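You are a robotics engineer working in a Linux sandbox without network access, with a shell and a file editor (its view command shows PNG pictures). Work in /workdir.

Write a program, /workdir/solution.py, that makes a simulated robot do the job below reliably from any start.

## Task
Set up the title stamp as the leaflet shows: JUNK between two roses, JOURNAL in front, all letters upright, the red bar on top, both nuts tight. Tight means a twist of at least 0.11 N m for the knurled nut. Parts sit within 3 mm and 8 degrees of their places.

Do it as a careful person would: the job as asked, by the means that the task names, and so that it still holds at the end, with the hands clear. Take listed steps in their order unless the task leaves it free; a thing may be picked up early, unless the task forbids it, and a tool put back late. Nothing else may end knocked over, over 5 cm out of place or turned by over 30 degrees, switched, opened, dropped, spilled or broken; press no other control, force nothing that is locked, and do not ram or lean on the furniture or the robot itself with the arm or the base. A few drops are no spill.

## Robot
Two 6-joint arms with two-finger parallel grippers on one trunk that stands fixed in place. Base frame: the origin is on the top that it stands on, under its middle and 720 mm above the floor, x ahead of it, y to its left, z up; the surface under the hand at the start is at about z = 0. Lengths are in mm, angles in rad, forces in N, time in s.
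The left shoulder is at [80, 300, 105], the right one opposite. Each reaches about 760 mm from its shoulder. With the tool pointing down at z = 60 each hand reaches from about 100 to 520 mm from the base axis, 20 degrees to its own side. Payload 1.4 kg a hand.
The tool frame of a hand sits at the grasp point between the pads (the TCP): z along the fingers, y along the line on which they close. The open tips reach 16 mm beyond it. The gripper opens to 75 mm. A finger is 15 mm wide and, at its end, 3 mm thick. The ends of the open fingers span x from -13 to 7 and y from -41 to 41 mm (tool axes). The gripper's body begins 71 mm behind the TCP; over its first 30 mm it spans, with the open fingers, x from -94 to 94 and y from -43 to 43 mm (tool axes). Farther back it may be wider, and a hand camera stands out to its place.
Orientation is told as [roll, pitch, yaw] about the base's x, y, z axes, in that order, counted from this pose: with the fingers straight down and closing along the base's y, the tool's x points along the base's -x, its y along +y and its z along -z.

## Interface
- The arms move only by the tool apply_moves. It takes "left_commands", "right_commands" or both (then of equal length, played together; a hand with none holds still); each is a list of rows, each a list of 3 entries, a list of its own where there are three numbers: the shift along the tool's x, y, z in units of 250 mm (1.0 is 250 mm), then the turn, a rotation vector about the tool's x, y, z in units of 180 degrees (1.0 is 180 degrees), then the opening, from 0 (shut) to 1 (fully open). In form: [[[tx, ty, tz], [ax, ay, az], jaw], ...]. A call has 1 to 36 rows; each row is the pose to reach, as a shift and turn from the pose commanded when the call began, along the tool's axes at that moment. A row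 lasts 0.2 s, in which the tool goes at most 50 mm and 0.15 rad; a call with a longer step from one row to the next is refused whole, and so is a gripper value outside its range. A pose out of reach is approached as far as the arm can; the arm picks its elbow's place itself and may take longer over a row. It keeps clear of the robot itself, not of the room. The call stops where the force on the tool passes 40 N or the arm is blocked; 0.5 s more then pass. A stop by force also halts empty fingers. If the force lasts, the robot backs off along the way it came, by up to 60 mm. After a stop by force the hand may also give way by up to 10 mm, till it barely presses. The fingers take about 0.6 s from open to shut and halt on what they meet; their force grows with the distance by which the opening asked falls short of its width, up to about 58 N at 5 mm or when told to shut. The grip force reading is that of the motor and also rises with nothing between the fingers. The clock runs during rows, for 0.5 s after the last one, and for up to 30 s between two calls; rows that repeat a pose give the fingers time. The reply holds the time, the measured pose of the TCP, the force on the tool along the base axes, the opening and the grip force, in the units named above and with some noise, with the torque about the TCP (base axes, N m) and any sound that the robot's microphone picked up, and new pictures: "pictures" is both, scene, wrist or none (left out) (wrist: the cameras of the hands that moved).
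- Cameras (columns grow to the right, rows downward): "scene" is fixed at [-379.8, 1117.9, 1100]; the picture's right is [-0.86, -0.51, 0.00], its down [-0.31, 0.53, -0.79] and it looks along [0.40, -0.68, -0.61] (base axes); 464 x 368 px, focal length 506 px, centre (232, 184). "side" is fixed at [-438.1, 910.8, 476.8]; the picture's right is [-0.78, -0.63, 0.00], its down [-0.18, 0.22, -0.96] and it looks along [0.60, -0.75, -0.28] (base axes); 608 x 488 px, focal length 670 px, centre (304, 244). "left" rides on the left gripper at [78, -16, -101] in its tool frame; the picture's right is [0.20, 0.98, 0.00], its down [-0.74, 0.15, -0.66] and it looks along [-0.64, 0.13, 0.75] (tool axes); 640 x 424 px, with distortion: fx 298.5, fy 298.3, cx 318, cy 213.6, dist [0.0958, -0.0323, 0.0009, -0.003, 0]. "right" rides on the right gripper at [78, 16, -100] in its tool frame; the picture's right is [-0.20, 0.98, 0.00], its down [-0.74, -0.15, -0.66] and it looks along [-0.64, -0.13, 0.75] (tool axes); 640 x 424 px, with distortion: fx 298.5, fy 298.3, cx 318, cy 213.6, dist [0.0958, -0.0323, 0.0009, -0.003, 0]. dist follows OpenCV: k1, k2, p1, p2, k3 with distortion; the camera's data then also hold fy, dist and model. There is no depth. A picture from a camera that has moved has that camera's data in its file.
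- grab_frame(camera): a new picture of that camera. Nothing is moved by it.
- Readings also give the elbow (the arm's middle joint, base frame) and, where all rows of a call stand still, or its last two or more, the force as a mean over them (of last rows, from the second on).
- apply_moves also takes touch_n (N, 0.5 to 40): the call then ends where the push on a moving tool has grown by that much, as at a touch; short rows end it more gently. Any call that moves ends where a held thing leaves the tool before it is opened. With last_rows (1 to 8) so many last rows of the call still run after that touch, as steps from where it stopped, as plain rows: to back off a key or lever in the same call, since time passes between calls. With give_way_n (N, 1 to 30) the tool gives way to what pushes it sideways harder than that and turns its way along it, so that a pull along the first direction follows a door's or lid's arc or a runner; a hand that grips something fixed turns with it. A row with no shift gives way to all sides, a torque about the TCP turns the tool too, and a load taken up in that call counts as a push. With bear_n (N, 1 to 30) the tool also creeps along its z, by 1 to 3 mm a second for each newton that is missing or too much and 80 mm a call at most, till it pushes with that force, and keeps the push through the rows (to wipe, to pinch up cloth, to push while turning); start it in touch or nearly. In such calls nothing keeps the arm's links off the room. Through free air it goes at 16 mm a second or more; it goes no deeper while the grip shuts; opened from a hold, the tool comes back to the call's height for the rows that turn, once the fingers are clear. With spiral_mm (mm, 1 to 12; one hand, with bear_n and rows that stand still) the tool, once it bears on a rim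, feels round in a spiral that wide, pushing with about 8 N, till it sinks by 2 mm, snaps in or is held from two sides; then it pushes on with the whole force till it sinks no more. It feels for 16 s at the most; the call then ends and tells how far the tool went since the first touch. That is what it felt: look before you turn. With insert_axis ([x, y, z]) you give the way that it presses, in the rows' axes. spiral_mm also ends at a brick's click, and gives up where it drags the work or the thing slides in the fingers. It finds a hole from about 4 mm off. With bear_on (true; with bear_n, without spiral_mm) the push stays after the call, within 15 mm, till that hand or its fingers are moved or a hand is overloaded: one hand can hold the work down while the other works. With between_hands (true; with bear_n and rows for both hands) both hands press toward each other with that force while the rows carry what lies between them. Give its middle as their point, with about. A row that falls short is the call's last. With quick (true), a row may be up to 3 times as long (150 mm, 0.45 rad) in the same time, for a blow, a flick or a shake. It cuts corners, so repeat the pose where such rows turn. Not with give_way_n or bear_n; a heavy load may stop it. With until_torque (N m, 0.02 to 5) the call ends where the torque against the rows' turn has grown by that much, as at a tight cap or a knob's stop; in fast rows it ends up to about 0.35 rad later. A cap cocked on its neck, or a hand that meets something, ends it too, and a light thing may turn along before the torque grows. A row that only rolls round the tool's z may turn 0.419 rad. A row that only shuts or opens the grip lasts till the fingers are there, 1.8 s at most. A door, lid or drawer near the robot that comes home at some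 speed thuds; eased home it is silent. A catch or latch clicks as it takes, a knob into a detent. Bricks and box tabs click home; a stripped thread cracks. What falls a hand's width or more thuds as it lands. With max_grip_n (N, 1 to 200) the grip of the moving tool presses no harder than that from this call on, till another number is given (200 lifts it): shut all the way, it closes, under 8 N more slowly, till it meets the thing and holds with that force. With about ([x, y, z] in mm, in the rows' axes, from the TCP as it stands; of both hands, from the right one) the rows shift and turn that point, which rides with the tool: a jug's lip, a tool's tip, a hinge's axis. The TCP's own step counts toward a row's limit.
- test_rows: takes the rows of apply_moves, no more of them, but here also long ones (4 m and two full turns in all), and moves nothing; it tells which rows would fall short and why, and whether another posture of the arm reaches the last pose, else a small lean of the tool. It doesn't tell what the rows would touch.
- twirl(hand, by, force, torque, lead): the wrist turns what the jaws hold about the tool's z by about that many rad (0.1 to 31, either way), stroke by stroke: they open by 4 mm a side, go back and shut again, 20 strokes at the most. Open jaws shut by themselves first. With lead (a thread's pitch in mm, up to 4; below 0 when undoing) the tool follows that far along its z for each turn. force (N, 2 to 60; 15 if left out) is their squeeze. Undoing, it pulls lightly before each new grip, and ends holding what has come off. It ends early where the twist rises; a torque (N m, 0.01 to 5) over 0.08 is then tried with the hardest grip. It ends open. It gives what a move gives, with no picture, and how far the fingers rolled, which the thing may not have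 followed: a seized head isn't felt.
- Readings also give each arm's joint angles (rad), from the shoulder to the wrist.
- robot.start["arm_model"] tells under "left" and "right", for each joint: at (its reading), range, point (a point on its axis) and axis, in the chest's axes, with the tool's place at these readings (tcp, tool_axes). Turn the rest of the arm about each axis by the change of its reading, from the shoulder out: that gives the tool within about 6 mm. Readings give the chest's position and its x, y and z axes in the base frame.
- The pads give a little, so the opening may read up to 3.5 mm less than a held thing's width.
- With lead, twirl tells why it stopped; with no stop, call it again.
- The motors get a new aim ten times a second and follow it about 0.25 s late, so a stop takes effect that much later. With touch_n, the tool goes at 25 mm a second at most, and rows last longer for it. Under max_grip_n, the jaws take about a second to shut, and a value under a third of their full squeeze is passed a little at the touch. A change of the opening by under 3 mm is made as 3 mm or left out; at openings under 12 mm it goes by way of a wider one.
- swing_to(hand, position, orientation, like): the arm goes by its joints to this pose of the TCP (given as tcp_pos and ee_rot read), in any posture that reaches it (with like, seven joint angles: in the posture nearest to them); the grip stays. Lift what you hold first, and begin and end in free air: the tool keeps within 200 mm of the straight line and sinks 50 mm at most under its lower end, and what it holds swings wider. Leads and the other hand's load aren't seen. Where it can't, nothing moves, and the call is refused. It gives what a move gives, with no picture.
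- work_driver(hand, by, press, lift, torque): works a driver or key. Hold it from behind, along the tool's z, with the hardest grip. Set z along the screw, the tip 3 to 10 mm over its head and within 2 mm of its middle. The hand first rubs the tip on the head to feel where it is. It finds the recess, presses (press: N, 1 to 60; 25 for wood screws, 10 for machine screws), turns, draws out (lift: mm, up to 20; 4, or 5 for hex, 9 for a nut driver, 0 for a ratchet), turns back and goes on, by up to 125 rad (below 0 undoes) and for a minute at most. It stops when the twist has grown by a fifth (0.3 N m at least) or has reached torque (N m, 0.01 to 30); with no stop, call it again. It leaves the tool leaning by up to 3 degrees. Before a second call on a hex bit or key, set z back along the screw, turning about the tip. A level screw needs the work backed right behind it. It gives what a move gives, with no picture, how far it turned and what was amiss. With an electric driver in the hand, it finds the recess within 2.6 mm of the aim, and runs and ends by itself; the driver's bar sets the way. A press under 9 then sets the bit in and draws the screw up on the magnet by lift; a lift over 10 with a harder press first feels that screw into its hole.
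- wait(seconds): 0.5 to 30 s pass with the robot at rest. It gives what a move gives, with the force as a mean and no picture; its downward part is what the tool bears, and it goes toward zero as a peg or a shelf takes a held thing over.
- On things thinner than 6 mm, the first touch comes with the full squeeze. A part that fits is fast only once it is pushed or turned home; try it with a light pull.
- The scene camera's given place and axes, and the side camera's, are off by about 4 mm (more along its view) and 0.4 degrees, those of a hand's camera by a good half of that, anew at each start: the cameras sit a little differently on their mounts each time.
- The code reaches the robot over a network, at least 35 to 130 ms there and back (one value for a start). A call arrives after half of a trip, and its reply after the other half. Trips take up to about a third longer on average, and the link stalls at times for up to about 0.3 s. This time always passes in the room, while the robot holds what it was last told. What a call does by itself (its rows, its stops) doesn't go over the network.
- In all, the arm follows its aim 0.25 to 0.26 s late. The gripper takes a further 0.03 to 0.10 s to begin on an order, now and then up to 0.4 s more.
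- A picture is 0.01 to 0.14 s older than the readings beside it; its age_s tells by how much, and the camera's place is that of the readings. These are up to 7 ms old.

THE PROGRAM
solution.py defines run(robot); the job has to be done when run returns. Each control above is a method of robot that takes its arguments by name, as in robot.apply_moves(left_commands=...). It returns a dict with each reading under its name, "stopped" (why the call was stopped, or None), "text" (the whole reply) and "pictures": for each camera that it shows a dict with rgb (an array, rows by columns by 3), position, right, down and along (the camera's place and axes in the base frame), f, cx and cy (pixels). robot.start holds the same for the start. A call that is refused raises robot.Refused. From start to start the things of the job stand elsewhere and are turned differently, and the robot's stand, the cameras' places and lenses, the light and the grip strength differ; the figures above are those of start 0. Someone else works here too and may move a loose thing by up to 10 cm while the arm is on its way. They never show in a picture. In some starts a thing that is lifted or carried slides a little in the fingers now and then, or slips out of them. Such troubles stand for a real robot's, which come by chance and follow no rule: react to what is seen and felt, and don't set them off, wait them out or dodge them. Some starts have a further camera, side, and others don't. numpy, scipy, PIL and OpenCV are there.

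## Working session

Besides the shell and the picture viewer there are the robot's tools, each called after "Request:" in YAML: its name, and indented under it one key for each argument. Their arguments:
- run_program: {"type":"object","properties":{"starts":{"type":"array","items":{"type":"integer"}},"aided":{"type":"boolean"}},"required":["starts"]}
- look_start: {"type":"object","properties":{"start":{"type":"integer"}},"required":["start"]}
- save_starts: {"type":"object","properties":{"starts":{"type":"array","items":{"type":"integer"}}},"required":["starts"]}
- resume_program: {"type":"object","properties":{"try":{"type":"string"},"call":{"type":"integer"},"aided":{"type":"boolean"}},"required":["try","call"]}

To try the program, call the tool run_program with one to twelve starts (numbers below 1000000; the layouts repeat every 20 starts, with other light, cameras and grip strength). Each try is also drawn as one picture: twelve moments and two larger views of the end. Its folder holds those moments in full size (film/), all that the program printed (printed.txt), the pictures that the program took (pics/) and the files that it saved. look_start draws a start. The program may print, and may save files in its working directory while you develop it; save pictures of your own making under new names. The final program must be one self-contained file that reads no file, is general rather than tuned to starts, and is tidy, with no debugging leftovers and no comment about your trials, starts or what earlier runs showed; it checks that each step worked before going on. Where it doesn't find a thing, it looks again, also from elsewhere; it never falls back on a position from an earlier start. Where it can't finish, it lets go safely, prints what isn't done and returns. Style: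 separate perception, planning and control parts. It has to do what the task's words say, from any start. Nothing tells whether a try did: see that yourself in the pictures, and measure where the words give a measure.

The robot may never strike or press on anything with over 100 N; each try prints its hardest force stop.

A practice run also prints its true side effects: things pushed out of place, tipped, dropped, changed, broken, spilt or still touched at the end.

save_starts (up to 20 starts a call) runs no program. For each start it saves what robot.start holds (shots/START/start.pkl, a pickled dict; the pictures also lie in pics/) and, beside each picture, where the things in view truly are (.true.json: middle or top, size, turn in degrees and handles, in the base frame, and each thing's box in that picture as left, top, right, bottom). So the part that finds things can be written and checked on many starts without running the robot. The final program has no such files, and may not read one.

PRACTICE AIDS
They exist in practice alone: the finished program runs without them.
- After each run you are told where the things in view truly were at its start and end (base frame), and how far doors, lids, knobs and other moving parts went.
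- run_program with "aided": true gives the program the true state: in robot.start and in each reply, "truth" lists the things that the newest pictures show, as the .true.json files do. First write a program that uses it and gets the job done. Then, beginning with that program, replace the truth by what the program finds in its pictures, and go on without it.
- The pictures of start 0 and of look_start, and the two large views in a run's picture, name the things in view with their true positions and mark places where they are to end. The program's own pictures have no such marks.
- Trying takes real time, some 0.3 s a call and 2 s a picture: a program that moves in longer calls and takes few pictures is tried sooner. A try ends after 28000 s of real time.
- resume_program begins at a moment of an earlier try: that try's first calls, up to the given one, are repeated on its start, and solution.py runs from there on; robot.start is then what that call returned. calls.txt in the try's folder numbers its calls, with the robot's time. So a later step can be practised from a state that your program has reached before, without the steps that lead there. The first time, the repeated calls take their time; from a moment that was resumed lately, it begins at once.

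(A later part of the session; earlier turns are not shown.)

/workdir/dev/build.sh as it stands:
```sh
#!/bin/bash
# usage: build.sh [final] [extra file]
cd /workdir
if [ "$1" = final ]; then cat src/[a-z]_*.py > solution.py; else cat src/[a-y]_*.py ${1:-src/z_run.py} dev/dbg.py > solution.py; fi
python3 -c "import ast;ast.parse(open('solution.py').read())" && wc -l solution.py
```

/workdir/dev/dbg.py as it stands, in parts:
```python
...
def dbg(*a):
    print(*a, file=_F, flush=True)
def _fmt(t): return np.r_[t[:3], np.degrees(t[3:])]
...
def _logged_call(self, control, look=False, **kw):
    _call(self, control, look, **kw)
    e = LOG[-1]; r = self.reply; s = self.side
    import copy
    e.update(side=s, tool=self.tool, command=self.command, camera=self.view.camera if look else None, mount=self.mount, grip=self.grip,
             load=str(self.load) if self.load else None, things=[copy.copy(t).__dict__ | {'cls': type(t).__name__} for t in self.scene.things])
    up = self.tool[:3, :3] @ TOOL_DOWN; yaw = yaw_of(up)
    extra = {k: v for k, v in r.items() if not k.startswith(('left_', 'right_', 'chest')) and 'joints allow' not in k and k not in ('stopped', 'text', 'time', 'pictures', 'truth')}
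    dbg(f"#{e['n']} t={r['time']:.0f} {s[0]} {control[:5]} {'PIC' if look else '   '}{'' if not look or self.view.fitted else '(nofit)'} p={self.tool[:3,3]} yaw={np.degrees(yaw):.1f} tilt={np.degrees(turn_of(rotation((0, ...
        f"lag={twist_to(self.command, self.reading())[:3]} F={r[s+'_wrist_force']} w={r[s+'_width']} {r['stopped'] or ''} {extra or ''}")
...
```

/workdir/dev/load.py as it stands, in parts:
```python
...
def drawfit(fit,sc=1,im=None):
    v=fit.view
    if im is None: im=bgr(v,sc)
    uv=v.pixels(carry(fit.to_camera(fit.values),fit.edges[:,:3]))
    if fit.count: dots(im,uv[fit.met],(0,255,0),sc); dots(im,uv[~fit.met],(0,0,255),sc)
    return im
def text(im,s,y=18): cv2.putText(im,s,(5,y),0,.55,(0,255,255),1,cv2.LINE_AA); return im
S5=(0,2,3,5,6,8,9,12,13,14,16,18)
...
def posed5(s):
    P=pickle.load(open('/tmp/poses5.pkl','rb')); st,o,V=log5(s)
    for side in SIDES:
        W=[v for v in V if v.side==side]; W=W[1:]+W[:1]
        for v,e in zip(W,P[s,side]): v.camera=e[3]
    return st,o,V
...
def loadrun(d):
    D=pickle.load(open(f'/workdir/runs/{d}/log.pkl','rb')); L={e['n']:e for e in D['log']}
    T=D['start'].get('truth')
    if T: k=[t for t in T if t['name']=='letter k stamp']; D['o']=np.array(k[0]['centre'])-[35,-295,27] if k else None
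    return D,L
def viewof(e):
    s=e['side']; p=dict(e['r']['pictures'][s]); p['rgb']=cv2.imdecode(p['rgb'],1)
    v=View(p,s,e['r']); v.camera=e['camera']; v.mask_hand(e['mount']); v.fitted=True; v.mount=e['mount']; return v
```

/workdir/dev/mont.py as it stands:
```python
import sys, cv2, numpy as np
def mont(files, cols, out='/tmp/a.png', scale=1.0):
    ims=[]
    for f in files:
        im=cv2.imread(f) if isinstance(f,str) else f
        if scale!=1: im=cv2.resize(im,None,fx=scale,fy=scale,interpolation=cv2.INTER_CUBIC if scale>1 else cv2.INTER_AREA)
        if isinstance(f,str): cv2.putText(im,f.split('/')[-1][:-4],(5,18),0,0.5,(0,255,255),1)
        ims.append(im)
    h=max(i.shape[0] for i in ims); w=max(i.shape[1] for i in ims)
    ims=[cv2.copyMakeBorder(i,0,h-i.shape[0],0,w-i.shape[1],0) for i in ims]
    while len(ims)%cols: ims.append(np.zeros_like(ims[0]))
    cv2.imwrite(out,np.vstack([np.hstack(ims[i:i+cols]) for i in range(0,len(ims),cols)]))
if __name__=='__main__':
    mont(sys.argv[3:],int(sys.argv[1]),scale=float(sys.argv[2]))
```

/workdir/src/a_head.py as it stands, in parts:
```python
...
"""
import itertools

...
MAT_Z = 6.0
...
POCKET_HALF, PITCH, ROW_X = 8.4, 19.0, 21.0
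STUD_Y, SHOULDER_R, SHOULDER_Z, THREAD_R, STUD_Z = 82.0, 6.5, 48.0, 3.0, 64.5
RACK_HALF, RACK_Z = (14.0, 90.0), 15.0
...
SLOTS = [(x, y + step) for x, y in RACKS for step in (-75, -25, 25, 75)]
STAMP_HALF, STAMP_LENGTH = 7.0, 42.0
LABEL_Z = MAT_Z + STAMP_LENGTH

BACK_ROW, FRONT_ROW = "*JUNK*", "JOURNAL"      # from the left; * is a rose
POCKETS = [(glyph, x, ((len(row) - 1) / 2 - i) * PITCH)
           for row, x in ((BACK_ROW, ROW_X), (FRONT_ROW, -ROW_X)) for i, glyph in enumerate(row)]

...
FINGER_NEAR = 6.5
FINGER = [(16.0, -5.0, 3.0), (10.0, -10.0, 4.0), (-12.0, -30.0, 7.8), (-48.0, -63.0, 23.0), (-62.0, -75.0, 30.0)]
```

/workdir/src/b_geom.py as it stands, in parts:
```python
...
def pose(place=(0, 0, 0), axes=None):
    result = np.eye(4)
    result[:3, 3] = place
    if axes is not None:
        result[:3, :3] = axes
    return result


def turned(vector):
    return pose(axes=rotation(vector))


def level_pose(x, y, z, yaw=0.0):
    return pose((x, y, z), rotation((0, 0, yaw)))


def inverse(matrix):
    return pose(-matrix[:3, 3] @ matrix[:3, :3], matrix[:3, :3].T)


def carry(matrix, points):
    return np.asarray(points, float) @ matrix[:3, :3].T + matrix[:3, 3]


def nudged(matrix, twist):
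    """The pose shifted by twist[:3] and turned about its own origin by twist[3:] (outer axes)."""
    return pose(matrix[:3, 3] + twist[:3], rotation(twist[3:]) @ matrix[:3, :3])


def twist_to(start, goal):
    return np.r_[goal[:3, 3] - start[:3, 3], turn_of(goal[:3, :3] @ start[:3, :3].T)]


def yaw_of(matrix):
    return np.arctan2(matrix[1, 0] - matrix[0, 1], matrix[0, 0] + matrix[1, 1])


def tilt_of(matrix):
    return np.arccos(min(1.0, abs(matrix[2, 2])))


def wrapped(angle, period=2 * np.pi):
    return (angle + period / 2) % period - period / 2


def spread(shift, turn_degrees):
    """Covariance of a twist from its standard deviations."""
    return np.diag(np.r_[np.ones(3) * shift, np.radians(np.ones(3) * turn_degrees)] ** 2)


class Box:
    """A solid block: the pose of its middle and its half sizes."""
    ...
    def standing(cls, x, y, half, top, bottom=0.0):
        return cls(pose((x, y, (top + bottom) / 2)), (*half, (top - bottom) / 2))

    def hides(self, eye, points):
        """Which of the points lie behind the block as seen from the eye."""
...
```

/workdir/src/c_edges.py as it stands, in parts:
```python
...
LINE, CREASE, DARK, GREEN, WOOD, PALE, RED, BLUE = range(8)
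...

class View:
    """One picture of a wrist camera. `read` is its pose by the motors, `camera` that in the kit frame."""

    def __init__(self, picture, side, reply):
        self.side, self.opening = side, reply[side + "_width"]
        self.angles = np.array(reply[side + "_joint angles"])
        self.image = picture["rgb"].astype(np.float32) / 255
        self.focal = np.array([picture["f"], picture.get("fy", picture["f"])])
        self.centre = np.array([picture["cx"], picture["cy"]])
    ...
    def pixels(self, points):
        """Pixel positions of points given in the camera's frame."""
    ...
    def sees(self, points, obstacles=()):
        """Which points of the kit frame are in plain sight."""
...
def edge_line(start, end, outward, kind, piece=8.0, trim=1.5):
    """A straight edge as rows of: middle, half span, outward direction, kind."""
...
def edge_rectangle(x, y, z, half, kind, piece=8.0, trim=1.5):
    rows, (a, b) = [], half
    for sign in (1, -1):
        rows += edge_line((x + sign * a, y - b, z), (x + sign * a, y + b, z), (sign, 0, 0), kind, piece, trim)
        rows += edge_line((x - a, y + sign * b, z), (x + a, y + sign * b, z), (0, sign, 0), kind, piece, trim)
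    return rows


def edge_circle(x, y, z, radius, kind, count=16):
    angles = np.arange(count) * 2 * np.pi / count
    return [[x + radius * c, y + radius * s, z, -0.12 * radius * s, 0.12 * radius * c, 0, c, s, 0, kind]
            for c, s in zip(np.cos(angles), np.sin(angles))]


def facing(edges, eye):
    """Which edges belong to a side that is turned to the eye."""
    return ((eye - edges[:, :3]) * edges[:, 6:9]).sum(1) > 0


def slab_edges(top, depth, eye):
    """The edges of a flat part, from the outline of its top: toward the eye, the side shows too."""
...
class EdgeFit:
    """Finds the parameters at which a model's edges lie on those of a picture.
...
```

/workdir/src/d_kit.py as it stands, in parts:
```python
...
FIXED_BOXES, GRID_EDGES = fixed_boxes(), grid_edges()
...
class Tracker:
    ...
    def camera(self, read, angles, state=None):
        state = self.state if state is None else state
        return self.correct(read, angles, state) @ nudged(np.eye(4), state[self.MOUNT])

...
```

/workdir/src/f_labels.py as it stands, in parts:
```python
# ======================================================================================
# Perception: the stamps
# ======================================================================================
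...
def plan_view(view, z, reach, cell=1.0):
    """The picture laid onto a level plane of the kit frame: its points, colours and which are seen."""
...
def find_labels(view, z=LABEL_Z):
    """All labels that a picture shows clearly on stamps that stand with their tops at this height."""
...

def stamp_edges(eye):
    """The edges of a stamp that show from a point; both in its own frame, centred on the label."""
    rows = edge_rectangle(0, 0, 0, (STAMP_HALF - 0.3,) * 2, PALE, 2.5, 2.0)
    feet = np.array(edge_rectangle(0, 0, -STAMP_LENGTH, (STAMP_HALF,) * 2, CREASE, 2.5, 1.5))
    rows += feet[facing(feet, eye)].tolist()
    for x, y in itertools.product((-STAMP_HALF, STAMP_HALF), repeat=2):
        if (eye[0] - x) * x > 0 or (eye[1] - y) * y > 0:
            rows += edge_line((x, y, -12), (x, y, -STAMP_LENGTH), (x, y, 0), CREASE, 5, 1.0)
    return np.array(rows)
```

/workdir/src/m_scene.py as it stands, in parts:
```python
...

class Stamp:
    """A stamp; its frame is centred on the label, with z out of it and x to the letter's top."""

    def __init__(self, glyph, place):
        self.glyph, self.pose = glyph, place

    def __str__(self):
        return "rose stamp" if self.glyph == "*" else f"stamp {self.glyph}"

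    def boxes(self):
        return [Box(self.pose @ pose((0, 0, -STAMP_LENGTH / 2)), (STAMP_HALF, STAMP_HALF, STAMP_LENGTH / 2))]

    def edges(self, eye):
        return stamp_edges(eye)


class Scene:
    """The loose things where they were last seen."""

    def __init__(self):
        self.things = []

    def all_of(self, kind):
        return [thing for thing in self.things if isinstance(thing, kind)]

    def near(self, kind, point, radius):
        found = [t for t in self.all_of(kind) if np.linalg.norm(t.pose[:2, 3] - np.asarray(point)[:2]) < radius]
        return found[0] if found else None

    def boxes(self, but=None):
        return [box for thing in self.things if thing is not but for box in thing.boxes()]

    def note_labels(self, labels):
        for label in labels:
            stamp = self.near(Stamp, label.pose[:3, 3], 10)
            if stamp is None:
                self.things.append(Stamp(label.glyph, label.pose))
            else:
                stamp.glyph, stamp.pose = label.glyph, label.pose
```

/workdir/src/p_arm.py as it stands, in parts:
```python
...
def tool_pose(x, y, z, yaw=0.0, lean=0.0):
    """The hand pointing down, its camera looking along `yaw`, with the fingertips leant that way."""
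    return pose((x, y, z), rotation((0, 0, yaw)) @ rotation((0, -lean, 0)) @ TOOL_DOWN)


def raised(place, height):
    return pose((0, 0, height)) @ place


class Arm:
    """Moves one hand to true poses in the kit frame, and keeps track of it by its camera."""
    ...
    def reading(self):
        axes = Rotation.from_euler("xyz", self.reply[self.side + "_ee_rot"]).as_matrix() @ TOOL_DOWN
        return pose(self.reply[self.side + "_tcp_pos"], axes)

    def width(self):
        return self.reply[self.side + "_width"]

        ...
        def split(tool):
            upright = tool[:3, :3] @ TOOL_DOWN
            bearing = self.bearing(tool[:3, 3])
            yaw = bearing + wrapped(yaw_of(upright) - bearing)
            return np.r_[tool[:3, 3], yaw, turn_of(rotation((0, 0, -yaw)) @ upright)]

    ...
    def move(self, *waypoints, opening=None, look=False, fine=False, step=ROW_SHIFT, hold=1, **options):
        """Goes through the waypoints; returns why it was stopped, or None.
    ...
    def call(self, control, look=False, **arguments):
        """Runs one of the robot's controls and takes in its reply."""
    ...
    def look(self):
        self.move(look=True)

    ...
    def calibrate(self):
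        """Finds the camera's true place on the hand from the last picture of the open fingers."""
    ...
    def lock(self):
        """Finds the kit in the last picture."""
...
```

View /tmp/a.png

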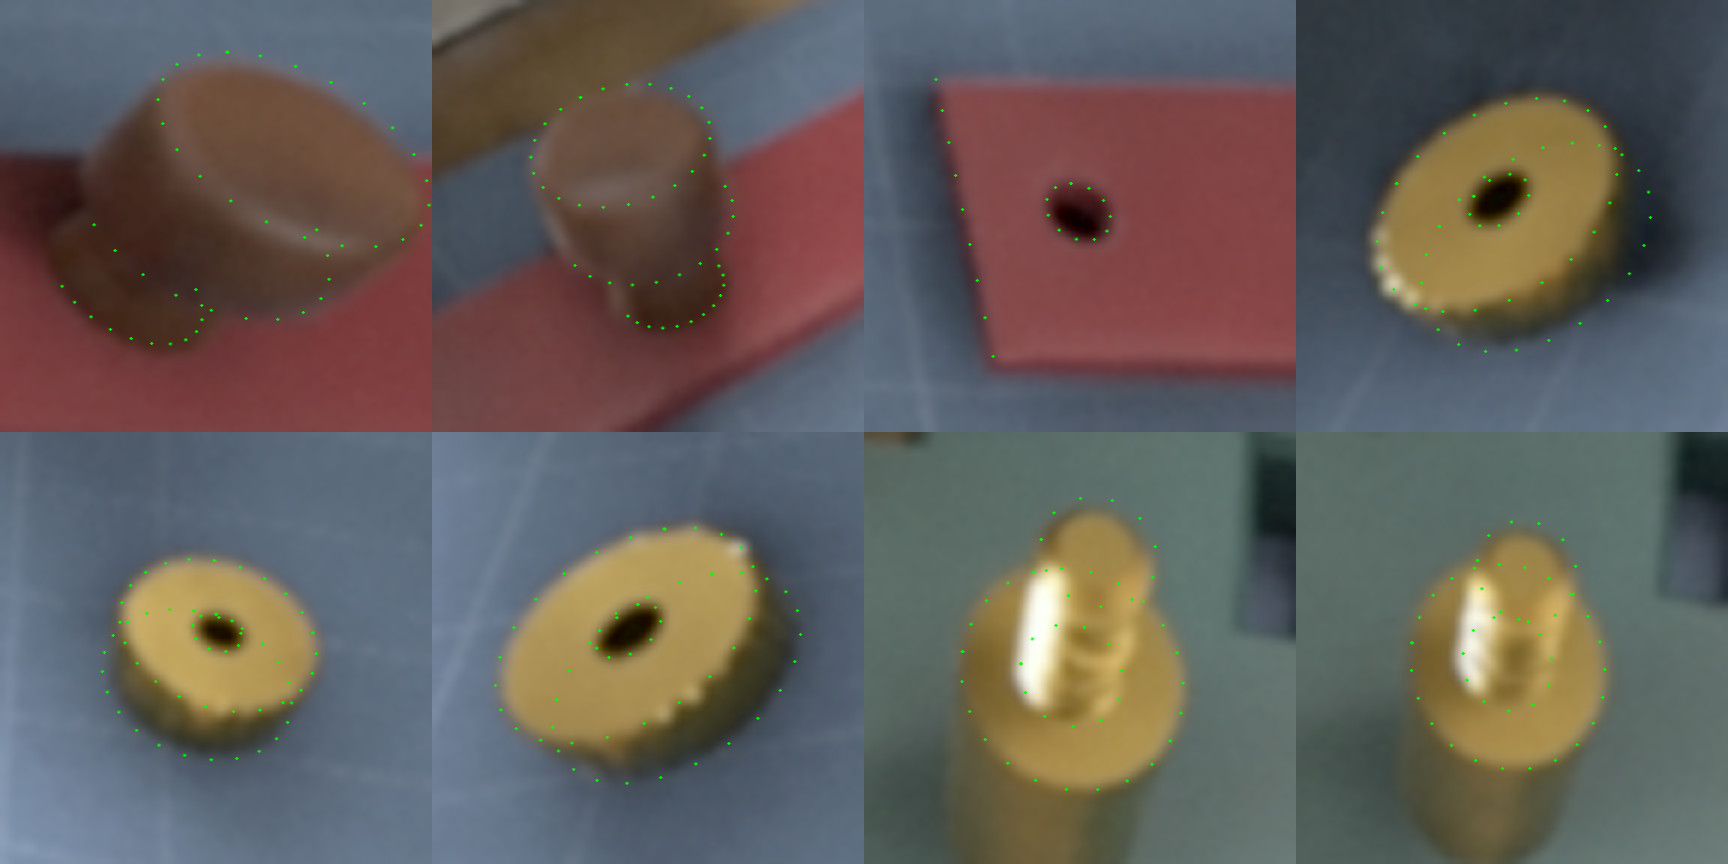

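```bash
cd /workdir; python3 - <<'E'
s=open('src/a_head.py').read()
s=s.replace('''LABEL_Z = MAT_Z + STAMP_LENGTH
''','''LABEL_Z = MAT_Z + STAMP_LENGTH
BAR_HALF, BAR_THICK, BAR_HOLE_R, BAR_RESTING_Z = (17.0, 95.0), 5.0, 3.4, 19.0
KNOB_R, NECK_R, KNOB_Z = 11.0, 7.0, (14.0, 29.0)        # heights above the bar's top
NUT_R, NUT_HOLE_R, NUT_HEIGHT, KNURL_HEIGHT = 12.0, 2.75, 11.0, 8.0
''').replace("6.5, 48.0, 3.0, 64.5","6.5, 48.0, 3.0, 64.0")
open('src/a_head.py','w').write(s)
s=open('src/f_labels.py').read()
s=s[:s.index("def stamp_edges")].replace("# Perception: the stamps","# Perception: the labels")
open('src/f_labels.py','w').write(s)
E
cat > src/g_things.py <<'E'
# ======================================================================================
# Perception: the loose things
# ======================================================================================

def cylinder_sides(radius, bottom, top, eye, kind):
    """The two outlines of an upright cylinder round the origin, as seen from the eye."""
    bearing, opening = np.arctan2(eye[1], eye[0]), np.arccos(min(1.0, radius / np.hypot(*eye[:2])))
    rows = []
    for angle in (bearing + opening, bearing - opening):
        x, y = radius * np.cos(angle), radius * np.sin(angle)
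        rows += edge_line((x, y, bottom), (x, y, top), (x / radius, y / radius, 0), kind, 3, 0.5)
    return np.array(rows)


class Stamp:
    """Its frame is centred on the label, with z out of it and x to the letter's top."""
    WIDTH = 2 * STAMP_HALF

    def __init__(self, glyph, place):
        self.glyph, self.pose = glyph, place

    def __str__(self):
        return "rose stamp" if self.glyph == "*" else f"stamp {self.glyph}"

    def boxes(self):
        return [Box(self.pose @ pose((0, 0, -STAMP_LENGTH / 2)), (STAMP_HALF, STAMP_HALF, STAMP_LENGTH / 2))]

    @staticmethod
    def edges(eye):
        """The edges that show from a point of its own frame."""
        half, rows = np.array([STAMP_HALF, STAMP_HALF, STAMP_LENGTH / 2]), []
        middle, axes = np.array([0, 0, -STAMP_LENGTH / 2]), np.eye(3)
        for (i, j), signs in itertools.product(((0, 1), (0, 2), (1, 2)), itertools.product((1, -1), repeat=2)):
            normals = axes[[i, j]] * np.array(signs)[:, None]
            centre, along = middle + normals.sum(0) * half, axes[3 - i - j] * half
            shown = normals @ (eye - centre) > 0
            if shown.any():
                kind = CREASE if shown.all() or normals[1, 2] > 0 else WOOD
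                rows += edge_line(centre - along, centre + along, normals.sum(0), kind, 2.0 if j == 2 else 4.0)
        return np.array(rows)


class Bar:
    """Its frame is centred on the top face, with y along it."""
    WIDTH = 2 * KNOB_R

    def __init__(self, place):
        self.pose = place

    def __str__(self):
        return "pressure bar"

    def boxes(self):
        return [Box(self.pose @ pose((0, 0, -BAR_THICK / 2)), (*BAR_HALF, BAR_THICK / 2)),
                Box(self.pose @ pose((0, 0, KNOB_Z[1] / 2)), (KNOB_R, KNOB_R, KNOB_Z[1] / 2))]

    @staticmethod
    def edges(eye):
        plate = slab_edges(edge_rectangle(0, 0, 0, BAR_HALF, RED, 7), BAR_THICK, eye)
        holes = [row for y in (STUD_Y, -STUD_Y) for row in edge_circle(0, y, 0, BAR_HOLE_R, CREASE, 10)]
        neck = np.array(edge_circle(0, 0, 0, NECK_R, CREASE))
        flat = np.concatenate([plate, holes, neck[facing(neck, eye)]])
        knob = Box.standing(0, 0, (KNOB_R, KNOB_R), KNOB_Z[1], KNOB_Z[0])
        top = np.array(edge_circle(0, 0, KNOB_Z[1] - 0.7, KNOB_R - 0.7, CREASE, 28))
        foot = np.array(edge_circle(0, 0, KNOB_Z[0] + 0.7, KNOB_R - 0.7, CREASE, 20))
        sides = cylinder_sides(KNOB_R, KNOB_Z[0] + 2, KNOB_Z[1] - 2, eye, CREASE)
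        return np.concatenate([flat[~knob.hides(eye, flat[:, :3])], top[~facing(top, eye)],
                               foot[facing(foot, eye)], sides])


class Nut:
    """Its frame is centred on the top face."""
    WIDTH = 2 * NUT_R

    def __init__(self, place):
        self.pose = place

    def __str__(self):
        return "knurled nut"

    def boxes(self):
        turns = (self.pose @ level_pose(0, 0, -NUT_HEIGHT / 2, yaw) for yaw in np.arange(4) * np.pi / 4)
        return [Box(middle, (0.95 * NUT_R, 0.4 * NUT_R, NUT_HEIGHT / 2)) for middle in turns]

    @staticmethod
    def edges(eye):
        top = np.array(edge_circle(0, 0, 0, NUT_R - 0.3, CREASE, 32))
        foot = np.array(edge_circle(0, 0, -KNURL_HEIGHT, NUT_R - 0.3, CREASE, 20))
        return np.concatenate([top, edge_circle(0, 0, 0, NUT_HOLE_R, DARK, 14), foot[facing(foot, eye)]])


def fit_thing(view, thing, pivot, prior, visible):
    """Fits a thing's pose to the picture, moving it about the pose `pivot` and along its axes.

    `visible` tells which points of the kit frame can be seen. The fit's `pose` is the result.
    """
    edges = thing.edges(carry(inverse(thing.pose), view.camera[:3, 3]))
    edges = edges[visible(carry(thing.pose, edges[:, :3]))]
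    before, after = inverse(view.camera) @ pivot, inverse(pivot) @ thing.pose
    fit = EdgeFit(view, edges, lambda x: before @ nudged(np.eye(4), x) @ after, prior)
    fit.pose = pivot @ nudged(np.eye(4), fit.values) @ after
    return fit


def inside_fingers(points, opening):
    """Which points of the tool frame lie in a finger."""
    heights, far, thick = np.transpose(FINGER[::-1])
    x, y, z = points[..., 0], np.abs(points[..., 1]) - opening / 2, points[..., 2]
    return ((z < heights[-1]) & (x < FINGER_NEAR) & (x > np.interp(z, heights, far))
            & (y > 0) & (y < np.interp(z, heights, thick)))


def fit_held(view, tool, thing, prior, obstacles):
    """Fits the pose of the thing between the fingers; the prior is in the tool's axes."""
    def visible(points):
        eye, to_tool = view.camera[:3, 3], inverse(tool)
        rays = points[:, None] + np.linspace(0.005, 0.6, 60)[:, None] * (eye - points)[:, None]
        seen = ~inside_fingers(carry(to_tool, rays), thing.WIDTH - 0.5).any(1)
        for box in obstacles:
            seen &= ~Box(box.middle, box.half + 0.7).hides(eye, points)
        return seen

    unmasked = copy.copy(view)
    unmasked.free = np.ones_like(view.free)
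    return fit_thing(unmasked, thing, tool @ pose((0, 0, 10)), prior, visible)


def fit_lying(view, thing, prior, obstacles):
    return fit_thing(view, thing, thing.pose, prior, lambda points: view.sees(points, obstacles))


def find_bar(view, obstacles):
    """The bar, if the picture shows enough of it."""
    cell = 2.0
    points, colours, seen = plan_view(view, BAR_RESTING_Z - 2, 1.3 * view.camera[2, 3], cell)
    red, green, blue = np.moveaxis(colours + 0.02, -1, 0)
    is_red = (red > 1.2 * np.maximum(green, blue)) & (red - green > 2.5 * (green - blue)) & seen
    if is_red.sum() < 300:
        return None
    evidence = np.pad(np.float32(is_red - 0.5) * seen, 55).astype(np.float32)
    steps = np.arange(-55, 56) * cell
    guesses = []
    for yaw in np.radians(np.arange(-90, 90, 3)):
        across = np.abs(np.cos(yaw) * steps[:, None] + np.sin(yaw) * steps) - BAR_HALF[0]
        along = np.abs(np.cos(yaw) * steps - np.sin(yaw) * steps[:, None]) - BAR_HALF[1]
        outside = np.maximum(across, along)
        shape = np.float32(outside < 0) - np.float32((outside > 2) & (outside < 8))
        _, score, _, (column, row) = cv2.minMaxLoc(cv2.matchTemplate(evidence, shape, cv2.TM_CCORR))
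        guesses.append((score, level_pose(*points[row, column], yaw)))
    bar = Bar(max(guesses, key=lambda guess: guess[0])[1])
    fits = [fit_lying(view, Bar(bar.pose @ turned((0, roll, 0))), spread((3, 4, 3), (2, 6, 1.5)), obstacles)
            for roll in np.radians((-22, -11, 0, 11, 22))]
    bar.pose = max(fits, key=lambda fit: fit.score).pose
    fit = fit_lying(view, bar, spread(1.5, (1, 3, 0.7)), obstacles)
    bar.pose = fit.pose
    ends = view.sees(carry(bar.pose, [(0, STUD_Y, 0), (0, -STUD_Y, 0)]))
    return bar if fit.count >= 45 and fit.support > 0.6 and ends.any() else None


def find_nuts(view, obstacles, z=MAT_Z + NUT_HEIGHT):
    """The nuts that lie flat with their tops at about this height."""
    points, colours, seen = plan_view(view, z, 1.1 * (view.camera[2, 3] - z))
    radius = np.hypot(*np.mgrid[-15:16, -15:16])
    shape = np.float32((radius > NUT_HOLE_R) & (radius < NUT_R))
    brass = np.pad(colours @ np.float32((0.3, 1, -0.5)), 15, mode="edge")
    likeness = cv2.matchTemplate(brass, shape, cv2.TM_CCOEFF_NORMED) * cv2.erode(np.uint8(seen), np.ones((13, 13)))
    nuts = []
    for row, column in np.argwhere((likeness == cv2.dilate(likeness, np.ones((15, 15)))) & (likeness > 0.45)):
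        nut = Nut(pose(points[row, column]))
        fit = fit_lying(view, nut, spread((1.5, 1.5, 0.5), (1, 1, 0.1)), obstacles)
        if fit.count >= 28 and fit.support > 0.6 and fit.met[fit.edges[:, 9] == DARK].sum() >= 10:
            nuts.append(Nut(fit.pose))
    return nuts


E
python3 - <<'E'
s=open('/workdir/src/m_scene.py').read()
s=s[:s.index("class Stamp:")]+s[s.index("class Scene:"):]
open('/workdir/src/m_scene.py','w').write(s)
s=open('/workdir/src/a_head.py').read().replace("import itertools","import copy\nimport itertools")
open('/workdir/src/a_head.py','w').write(s)
E
cat > /tmp/t13.py <<'E'
exec(open('/workdir/dev/load.py').read())
ims=[]; ne=[]; t0=time.time()
for s in S5:
    st,o,V=posed5(s); B=[t for t in st['truth'] if 'bar' in t['name']][0]; N=[t for t in st['truth'] if 'nut' in t['name']]
    ob=FIXED_BOXES+[Box.standing(x,y,(8,8),48) for x,y in SLOTS]; line=''; cnt=[0,0]
    for v in V:
        if v.tag not in('bar','holder','rack'): continue
        b=find_bar(v,ob)
        if b:
            d=carry(b.pose,(0,0,12))-(B['centre']-o); line+=' [%.0f %.0f %.0f y%.0f t%.0f]'%(*d,np.degrees(wrapped(yaw_of(b.pose)-np.radians(B['yaw']+90),np.pi)),np.degrees(tilt_of(b.pose)))
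        else: line+=' -'
        for n in find_nuts(v,ob):
            d=[n.pose[:2,3]+o[:2]-t['centre'][:2] for t in N]; i=np.argmin(np.linalg.norm(d,axis=1))
            if np.linalg.norm(d[i])>3: print('false nut',s,v.tag,n.pose[:3,3])
            else: cnt[i]+=1; ne.append(d[i])
    print(s,'tilt',B['tilt'],cnt,line)
print(np.mean(ne,0),np.std(ne,0),time.time()-t0)
D,L=loadrun('006_start0')
for n in (5,6,7,8,9,11,17,18,19,20,22,29,30,31):
    e=L[n]; v=viewof(e); th=Stamp('J',e['tool']@e['grip']); ob=FIXED_BOXES+([Box.standing(21,47.5,(7,7),48)] if n>15 else [])
    f=fit_held(v,e['tool'],th,spread((1.5,.3,1.5),(.7,4,.7)),ob); g=inverse(e['tool'])@f.pose
    print(n,'%.2f %d'%(f.support,f.count),carry(g,(0,0,-21)),np.degrees(f.values[3:]),np.sqrt(np.diag(f.covariance))*[1,1,1,57,57,57])
    if n in (5,6,7,11,18,19,30,31): ims.append(text(drawfit(f,5)[620:1220,1380:1820].copy(),str(n)))
mont(ims,4)
E
python3 /tmp/t13.py
```

```text
0 tilt 0 [3, 2]  [-1 0 1 y-1 t1] [3 -2 -4 y-0 t1] [0 -0 -1 y0 t1] [0 -0 -0 y0 t0] [1 0 -1 y-0 t0] [2 2 -2 y0 t0] [0 1 -1 y0 t1] [0 0 -0 y-0 t1]
2 tilt 0 [4, 3]  [0 -0 -1 y0 t1] - [-0 0 0 y-0 t1] [0 -0 -0 y0 t0] [-0 -0 1 y0 t1] [2 2 -3 y0 t1] [-0 0 -0 y-0 t1] [0 0 -0 y-0 t0]Traceback (most recent call last):
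  File "/tmp/t13.py", line 12, in <module>
    for n in find_nuts(v,ob):
             ~~~~~~~~~^^^^^^
  File "/workdir/src/g_things.py", line 170, in find_nuts
    fit = fit_lying(view, nut, spread((1.5, 1.5, 0.5), (1, 1, 0.1)), obstacles)
  File "/workdir/src/g_things.py", line 129, in fit_lying
    return fit_thing(view, thing, thing.pose, prior, lambda points: view.sees(points, obstacles))
  File "/workdir/src/g_things.py", line 100, in fit_thing
    fit = EdgeFit(view, edges, lambda x: before @ nudged(np.eye(4), x) @ after, prior)
  File "/workdir/src/c_edges.py", line 158, in __init__
    self.edges = edges[view.shows(view.pixels(carry(to_camera(self.values), edges[:, :3])))]
                       ~~~~~~~~~~^^^^^^^^^^^^^^^^^^^^^^^^^^^^^^^^^^^^^^^^^^^^^^^^^^^^^^^^^^
  File "/workdir/src/c_edges.py", line 62, in shows
    return sample(self.free, pixels) > 0
           ~~~~~~^^^^^^^^^^^^^^^^^^^
  File "/workdir/src/c_edges.py", line 14, in sample
    flat = pixels.reshape(len(pixels), -1, 2).astype(np.float32)
           ~~~~~~~~~~~~~~^^^^^^^^^^^^^^^^^^^^
ValueError: cannot reshape array of size 0 into shape (0,newaxis,2)
```

```bash
cd /workdir; python3 - <<'E'
s=open('src/c_edges.py').read()
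old=s[s.index("    flat = pixels.reshape"):s.index("class View")]
s=s.replace(old,'''    count = pixels.size // 2
    grid = np.zeros((count // 512 + 1, 512, 2), np.float32)
    grid.reshape(-1, 2)[:count] = pixels.reshape(-1, 2)
    values = cv2.remap(image, grid, None, cv2.INTER_LINEAR, borderMode=cv2.BORDER_REPLICATE)
    return values.reshape((-1,) + image.shape[2:])[:count].reshape(pixels.shape[:-1] + image.shape[2:])


''')
open('src/c_edges.py','w').write(s)
E
python3 /tmp/t13.py
```

```text
0 tilt 0 [3, 2]  [-1 0 1 y-1 t1] [3 -2 -4 y-0 t1] [0 -0 -1 y0 t1] [0 -0 -0 y0 t0] [1 0 -1 y-0 t0] [2 2 -2 y0 t0] [0 1 -1 y0 t1] [0 0 -0 y-0 t1]
2 tilt 0 [4, 3]  [0 -0 -1 y0 t1] - [-0 0 0 y-0 t1] [0 -0 -0 y0 t0] [-0 -0 1 y0 t1] [2 2 -3 y0 t1] [-0 0 -0 y-0 t1] [0 0 -0 y-0 t0]
3 tilt 0 [5, 1]  [0 -0 -0 y-0 t1] [2 -2 -2 y-1 t1] [0 0 0 y1 t1] [0 -0 -0 y-0 t0] [-0 -0 0 y0 t1] [5 3 -7 y-1 t2] [0 0 -0 y-0 t0] [0 0 -0 y-0 t0]
5 tilt 0 [3, 3]  - - [1 -1 -2 y-0 t1] [0 -1 -1 y-0 t0] [1 -0 -1 y0 t1] [1 0 -2 y-0 t0] [1 -0 -2 y-0 t1] [1 -0 -1 y-0 t0]
6 tilt 0 [3, 2]  - [2 -2 -2 y-0 t1] [-0 1 1 y0 t1] [2 -3 -3 y-0 t1] [0 -0 -0 y0 t0] [0 0 0 y0 t1] [1 0 -0 y-1 t1] [0 -0 -0 y0 t0]
8 tilt 0 [4, 3]  [-0 -0 1 y-0 t1] [2 -1 -2 y-1 t0] [0 -0 -1 y0 t0] [0 0 -0 y-0 t0] [0 0 -0 y1 t1] [2 2 -2 y0 t1] [-0 -1 1 y-0 t1] [1 0 -1 y0 t0]
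9 tilt 3 [4, 4]  - - - [1 -1 -2 y-1 t3] [1 -0 -1 y0 t4] [-0 0 0 y-1 t3] [0 0 0 y-0 t3] [0 0 -1 y-1 t3]
12 tilt 0 [3, 1]  [-0 0 0 y-0 t0] [2 -3 -3 y-1 t1] [-0 0 -0 y0 t2] [0 0 -0 y-0 t0] [1 -0 -1 y0 t1] [2 2 -2 y0 t0] [1 1 -1 y0 t1] [0 0 -0 y-0 t1]
13 tilt 24 [4, 2]  - - [1 -2 -4 y-0 t23] [2 -1 -3 y-1 t24] [1 0 -1 y-1 t22] [3 3 -5 y0 t26] [1 0 -3 y-0 t25] [1 0 -1 y-0 t22]
14 tilt 13 [2, 2]  [-1 -0 1 y0 t13] [2 -2 -3 y-0 t12] [0 -1 -0 y0 t13] [0 -0 -0 y0 t13] [0 -0 -0 y0 t13] [1 1 -1 y0 t13] [0 1 -1 y0 t13] [-0 0 0 y-0 t13]
16 tilt 14 [3, 1]  [-0 0 1 y-0 t13] [1 -0 -1 y1 t13] [-1 -0 -0 y-0 t16] [-1 -1 1 y0 t15] [0 -1 -1 y0 t14] - [1 2 -3 y0 t17] [0 -0 -0 y0 t14]
18 tilt 4 [3, 2]  [1 -1 -2 y1 t3] - [0 -1 -0 y2 t2] [0 -1 -0 y1 t3] [0 0 0 y0 t4] [2 2 -2 y0 t4] [0 1 -1 y0 t5] [1 -0 -1 y1 t3]
[-0.11 -0.07] [0.23 0.23] 20.331276655197144
5 0.86 19 [-2.02  0.39 23.31] [-0.49  3.93 -0.01] [0.6  0.18 0.76 0.51 0.8  0.64]
6 0.90 35 [-5.79  0.84 26.11] [-0.42 -0.41  0.78] [0.44 0.17 0.59 0.32 0.31 0.55]
7 0.77 30 [-4.35  0.43 25.13] [-0.1   1.78 -0.1 ] [0.43 0.17 0.58 0.32 0.35 0.55]
8 0.67 26 [-4.51  0.34 24.2 ] [ 0.02 -1.9   0.65] [0.5  0.18 0.63 0.32 0.38 0.57]
9 0.62 24 [-5.32  0.45 25.28] [ 0.17 -1.25  0.67] [0.47 0.18 0.63 0.33 0.34 0.57]
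11 0.64 25 [-4.25  0.3  23.84] [ 0.11 -2.44  0.35] [0.53 0.18 0.66 0.33 0.42 0.58]
17 0.82 18 [ 0.19 -0.05 24.73] [ 0.32  5.09 -0.28] [0.64 0.19 0.83 0.54 0.83 0.63]
18 0.77 30 [-4.17  0.5  28.31] [-0.11  0.32  0.1 ] [0.44 0.17 0.62 0.39 0.33 0.62]
19 0.76 25 [-0.28 -0.14 26.06] [0.52 7.71 0.32] [0.49 0.19 0.66 0.33 0.72 0.58]
20 0.77 23 [-0.55 -0.04 25.11] [0.47 5.64 0.26] [0.55 0.19 0.72 0.33 0.8  0.56]
22 0.82 18 [-0.14 -0.14 25.28] [0.71 6.72 0.09] [0.6  0.2  0.78 0.37 0.88 0.61]
29 0.73 16 [-0.96  0.01 26.8 ] [-0.07 11.45  0.09] [0.63 0.19 0.81 0.53 0.76 0.65]
30 0.74 29 [-4.79  0.41 25.44] [-0.92  0.55 -0.79] [0.44 0.19 0.6  0.33 0.49 0.56]
31 0.79 31 [-4.35  0.49 24.87] [ 0.39 -0.07 -0.08] [0.43 0.17 0.59 0.32 0.31 0.55]
```

View /tmp/a.png

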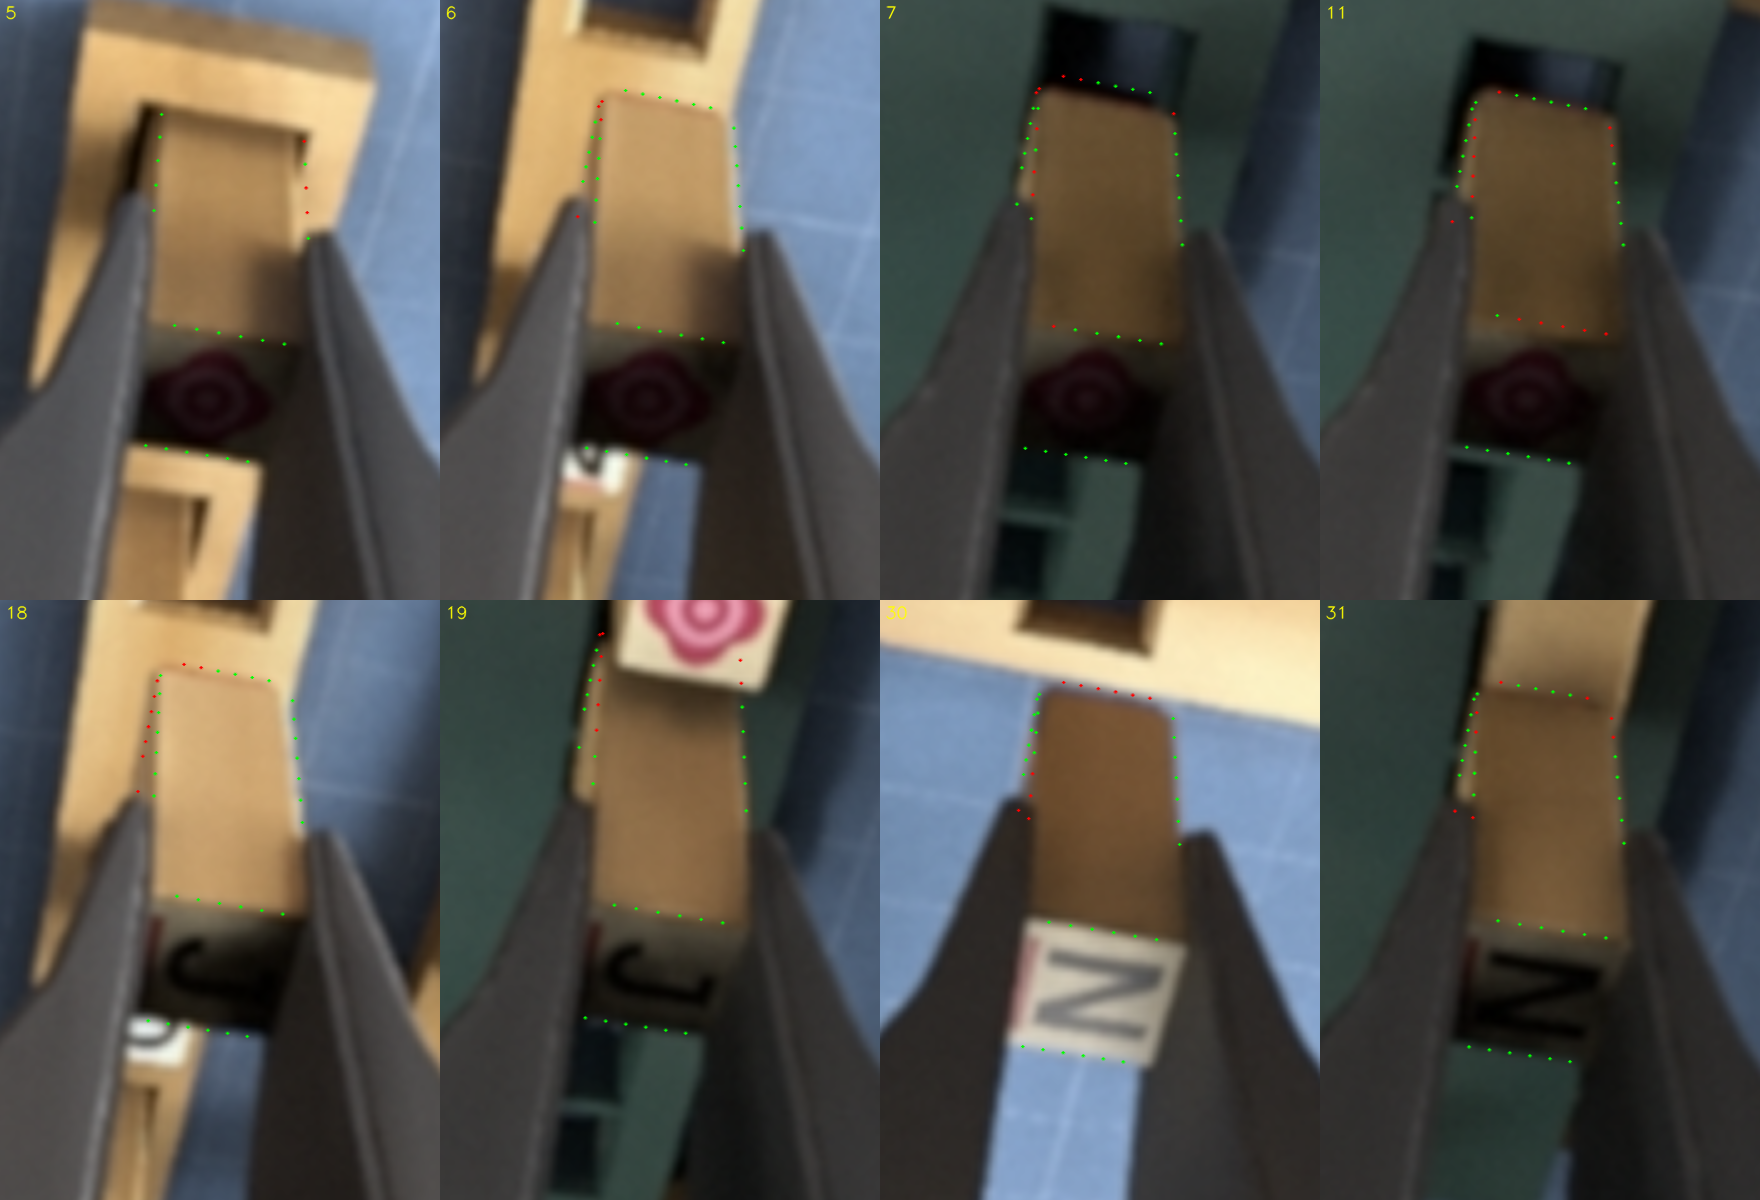

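```bash
cd /workdir; cat > /tmp/exp3.py <<'E'
def tr(a, name):
    T = [t for t in a.reply.get('truth', []) if name in t['name']]
    dbg('   truth', [(np.array(t['centre']) - O, t['yaw'], t['tilt']) for t in T])
def run(robot):
    global O
    O = np.array([t for t in robot.start['truth'] if t['name'] == 'letter k stamp'][0]['centre']) - [35, -295, 27]
    scene = Scene(); a = Arm(robot, 'left', scene); a.calibrate()
    a.move(tool_pose(270, 110, 150, -0.3), opening=0, look=True); a.lock()
    a.move(tool_pose(20, 236, 135), look=True); scene.note_labels(find_labels(a.view))
    a.move(tool_pose(80, 130, 110), look=True); nut = find_nuts(a.view, FIXED_BOXES)[0]
    a.move(tool_pose(80, 10, 100), look=True); bar = find_bar(a.view, FIXED_BOXES); scene.things += [bar, nut]
    def grasp(): return level_pose(*carry(bar.pose, (0, 0, 29)), wrapped(yaw_of(bar.pose), np.pi)) @ tool_pose(0, 0, -1)
    a.move(raised(grasp(), 25), opening=38, look=True)
    f = fit_lying(a.view, bar, spread(1.5, (1, 3, .7)), FIXED_BOXES); bar.pose = f.pose; dbg('bar', f.support, f.count, _fmt(twist_to(np.eye(4), bar.pose)))
    a.move(grasp(), fine=True, look=True, touch_n=10)
    a.move(grasp(), fine=True, look=True)
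    a.move(opening=0, look=True, max_grip_n=30)
    a.load, a.grip = bar, inverse(a.tool) @ bar.pose
    def held():
        f = fit_held(a.view, a.tool, bar, spread(1.0, 1.5), FIXED_BOXES); a.grip = inverse(a.tool) @ f.pose; bar.pose = f.pose
        dbg('   held %.2f %d' % (f.support, f.count), 'grip', a.grip[:3, 3], 'holes', carry(bar.pose, [(0, 82, -5), (0, -82, -5)]).ravel()); tr(a, 'bar')
    held()
    yaw = np.round(yaw_of(bar.pose) / np.pi) * np.pi
    def goal(z): return level_pose(0, 0, z + 5, yaw) @ inverse(a.grip)
    a.move(pose((-15, 0, 30)) @ a.tool, pose((60, 0, 0)) @ goal(75), goal(75), look=True); held()
    for i in range(8):
        a.move(goal(66.5), fine=True, look=True); held()
        e = carry(bar.pose, [(0, 82, -5), (0, -82, -5)]); e[:, 1] = np.abs(e[:, 1]) - 82
        if np.abs(e[:, :2]).max() < 0.5: break
    a.move(goal(47), fine=True, look=True, touch_n=8); held()
    if bar.pose[2, 3] > 58:
        a.move(look=True, hold=10, bear_n=5, spiral_mm=3); dbg(a.reply['text'][-400:]); held()
        if bar.pose[2, 3] > 58: return
    a.load = None
    a.move(opening=34, look=True); tr(a, 'bar')
    a.move(raised(a.tool, 25), look=True); tr(a, 'bar')
    # nut
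    def g2(): return level_pose(*nut.pose[:3, 3]) @ tool_pose(0, 0, 7.5)
    a.move(raised(g2(), 85), raised(g2(), 22), opening=40, look=True)
    f = fit_lying(a.view, nut, spread((2, 2, .1), .1), FIXED_BOXES); nut.pose = f.pose; dbg('nut', f.support, f.count, nut.pose[:3, 3])
    a.move(g2(), fine=True, look=True, touch_n=10)
    a.move(g2(), fine=True, look=True)
    a.move(opening=0, look=True, max_grip_n=25)
    a.load, a.grip = nut, inverse(a.tool) @ nut.pose
    def held2():
        f = fit_held(a.view, a.tool, nut, spread((1, .5, 1), (.5, 2, .1)), FIXED_BOXES); a.grip = inverse(a.tool) @ f.pose; nut.pose = f.pose
        dbg('   held %.2f %d' % (f.support, f.count), 'grip', a.grip[:3, 3], 'nut', nut.pose[:3, 3], np.degrees(tilt_of(nut.pose))); tr(a, 'nut')
    held2()
    def goal2(z): return level_pose(0, 82, z + 11) @ pose(-a.grip[:3, 3] * (-1, 1, -1)) @ tool_pose(0, 0, 0)
    a.move(raised(a.tool, 75), goal2(78), look=True); held2()
    for i in range(8):
        a.move(goal2(66.5), fine=True, look=True); held2()
        if np.abs(nut.pose[:2, 3] - (0, 82)).max() < 0.4: break
    a.move(goal2(58), fine=True, look=True, touch_n=5); held2()
    for by in (6.3, 6.3, 31):
        a.call('twirl', hand='left', by=by, lead=1.5, force=15, torque=0.16); dbg(a.reply['text'][-500:].split('chest axes')[-1]); a.command = a.reading(); a.opening = a.width()
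        a.look(); tr(a, 'nut')
    a.load = None
    a.move(raised(a.tool, 30), look=True); tr(a, 'nut')
E
dev/build.sh /tmp/exp3.py
```

```text
1198 solution.py
```

Request:
run_program:
  starts: [0]
  aided: true

```text
start 0: the program ran to its end; ended at 103 s after 34 calls; force stops 0; side effects: none; picture: runs/008_start0/film.png
truly, at the start (base frame, mm): rose stamp middle [310.0, 325.0, 27.0], turned -90.0 degrees; letter j stamp middle [250.0, 325.0, 27.0], turned -90.0 degrees; letter u stamp middle [250.0, -265.0, 27.0], turned 0.0 degrees; letter n stamp middle [250.0, 225.0, 27.0], turned 0.0 degrees; letter k stamp middle [310.0, -265.0, 27.0], turned -90.0 degrees; rose stamp middle [250.0, -165.0, 27.0], turned -180.0 degrees; letter j stamp middle [250.0, -215.0, 27.0], turned -90.0 degrees; letter o stamp middle [250.0, 275.0, 27.0], turned -90.0 degrees; letter u stamp middle [310.0, 175.0, 27.0], turned -180.0 degrees; letter r stamp middle [310.0, -115.0, 27.0], turned -90.0 degrees; letter n stamp middle [310.0, 275.0, 27.0], turned 0.0 degrees; letter a stamp middle [250.0, 175.0, 27.0], turned -90.0 degrees; letter l stamp middle [310.0, -165.0, 27.0], turned -90.0 degrees; pressure bar middle [385.0, 30.0, 31.0], turned -90.0 degrees; knurled nut middle [380.0, 186.0, 12.0], turned -90.0 degrees; knurled nut middle [380.0, -126.0, 12.0], turned -90.0 degrees
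truly, at the end (base frame, mm): rose stamp middle [310.0, 325.0, 27.0], turned -90.0 degrees; letter j stamp middle [250.0, 325.0, 27.0], turned -90.0 degrees; letter u stamp middle [250.0, -265.0, 27.0], turned 0.0 degrees; letter n stamp middle [250.0, 225.0, 27.0], turned 0.0 degrees; letter k stamp middle [310.0, -265.0, 27.0], turned -90.0 degrees; rose stamp middle [250.0, -165.0, 27.0], turned 180.0 degrees; letter j stamp middle [250.0, -215.0, 27.0], turned -90.0 degrees; letter o stamp middle [250.0, 275.0, 27.0], turned -90.0 degrees; letter u stamp middle [310.0, 175.0, 27.0], turned 180.0 degrees; letter r stamp middle [310.0, -115.0, 27.0], turned -90.0 degrees; letter n stamp middle [310.0, 275.0, 27.0], turned 0.0 degrees; letter a stamp middle [250.0, 175.0, 27.0], turned -90.0 degrees; letter l stamp middle [310.0, -165.0, 27.0], turned -90.0 degrees; pressure bar middle [276.0, 33.0, 70.0], turned -92.0 degrees; knurled nut middle [223.0, 93.0, 16.0], turned 3.0 degrees; knurled nut middle [380.0, -126.0, 12.0], turned -90.0 degrees
```

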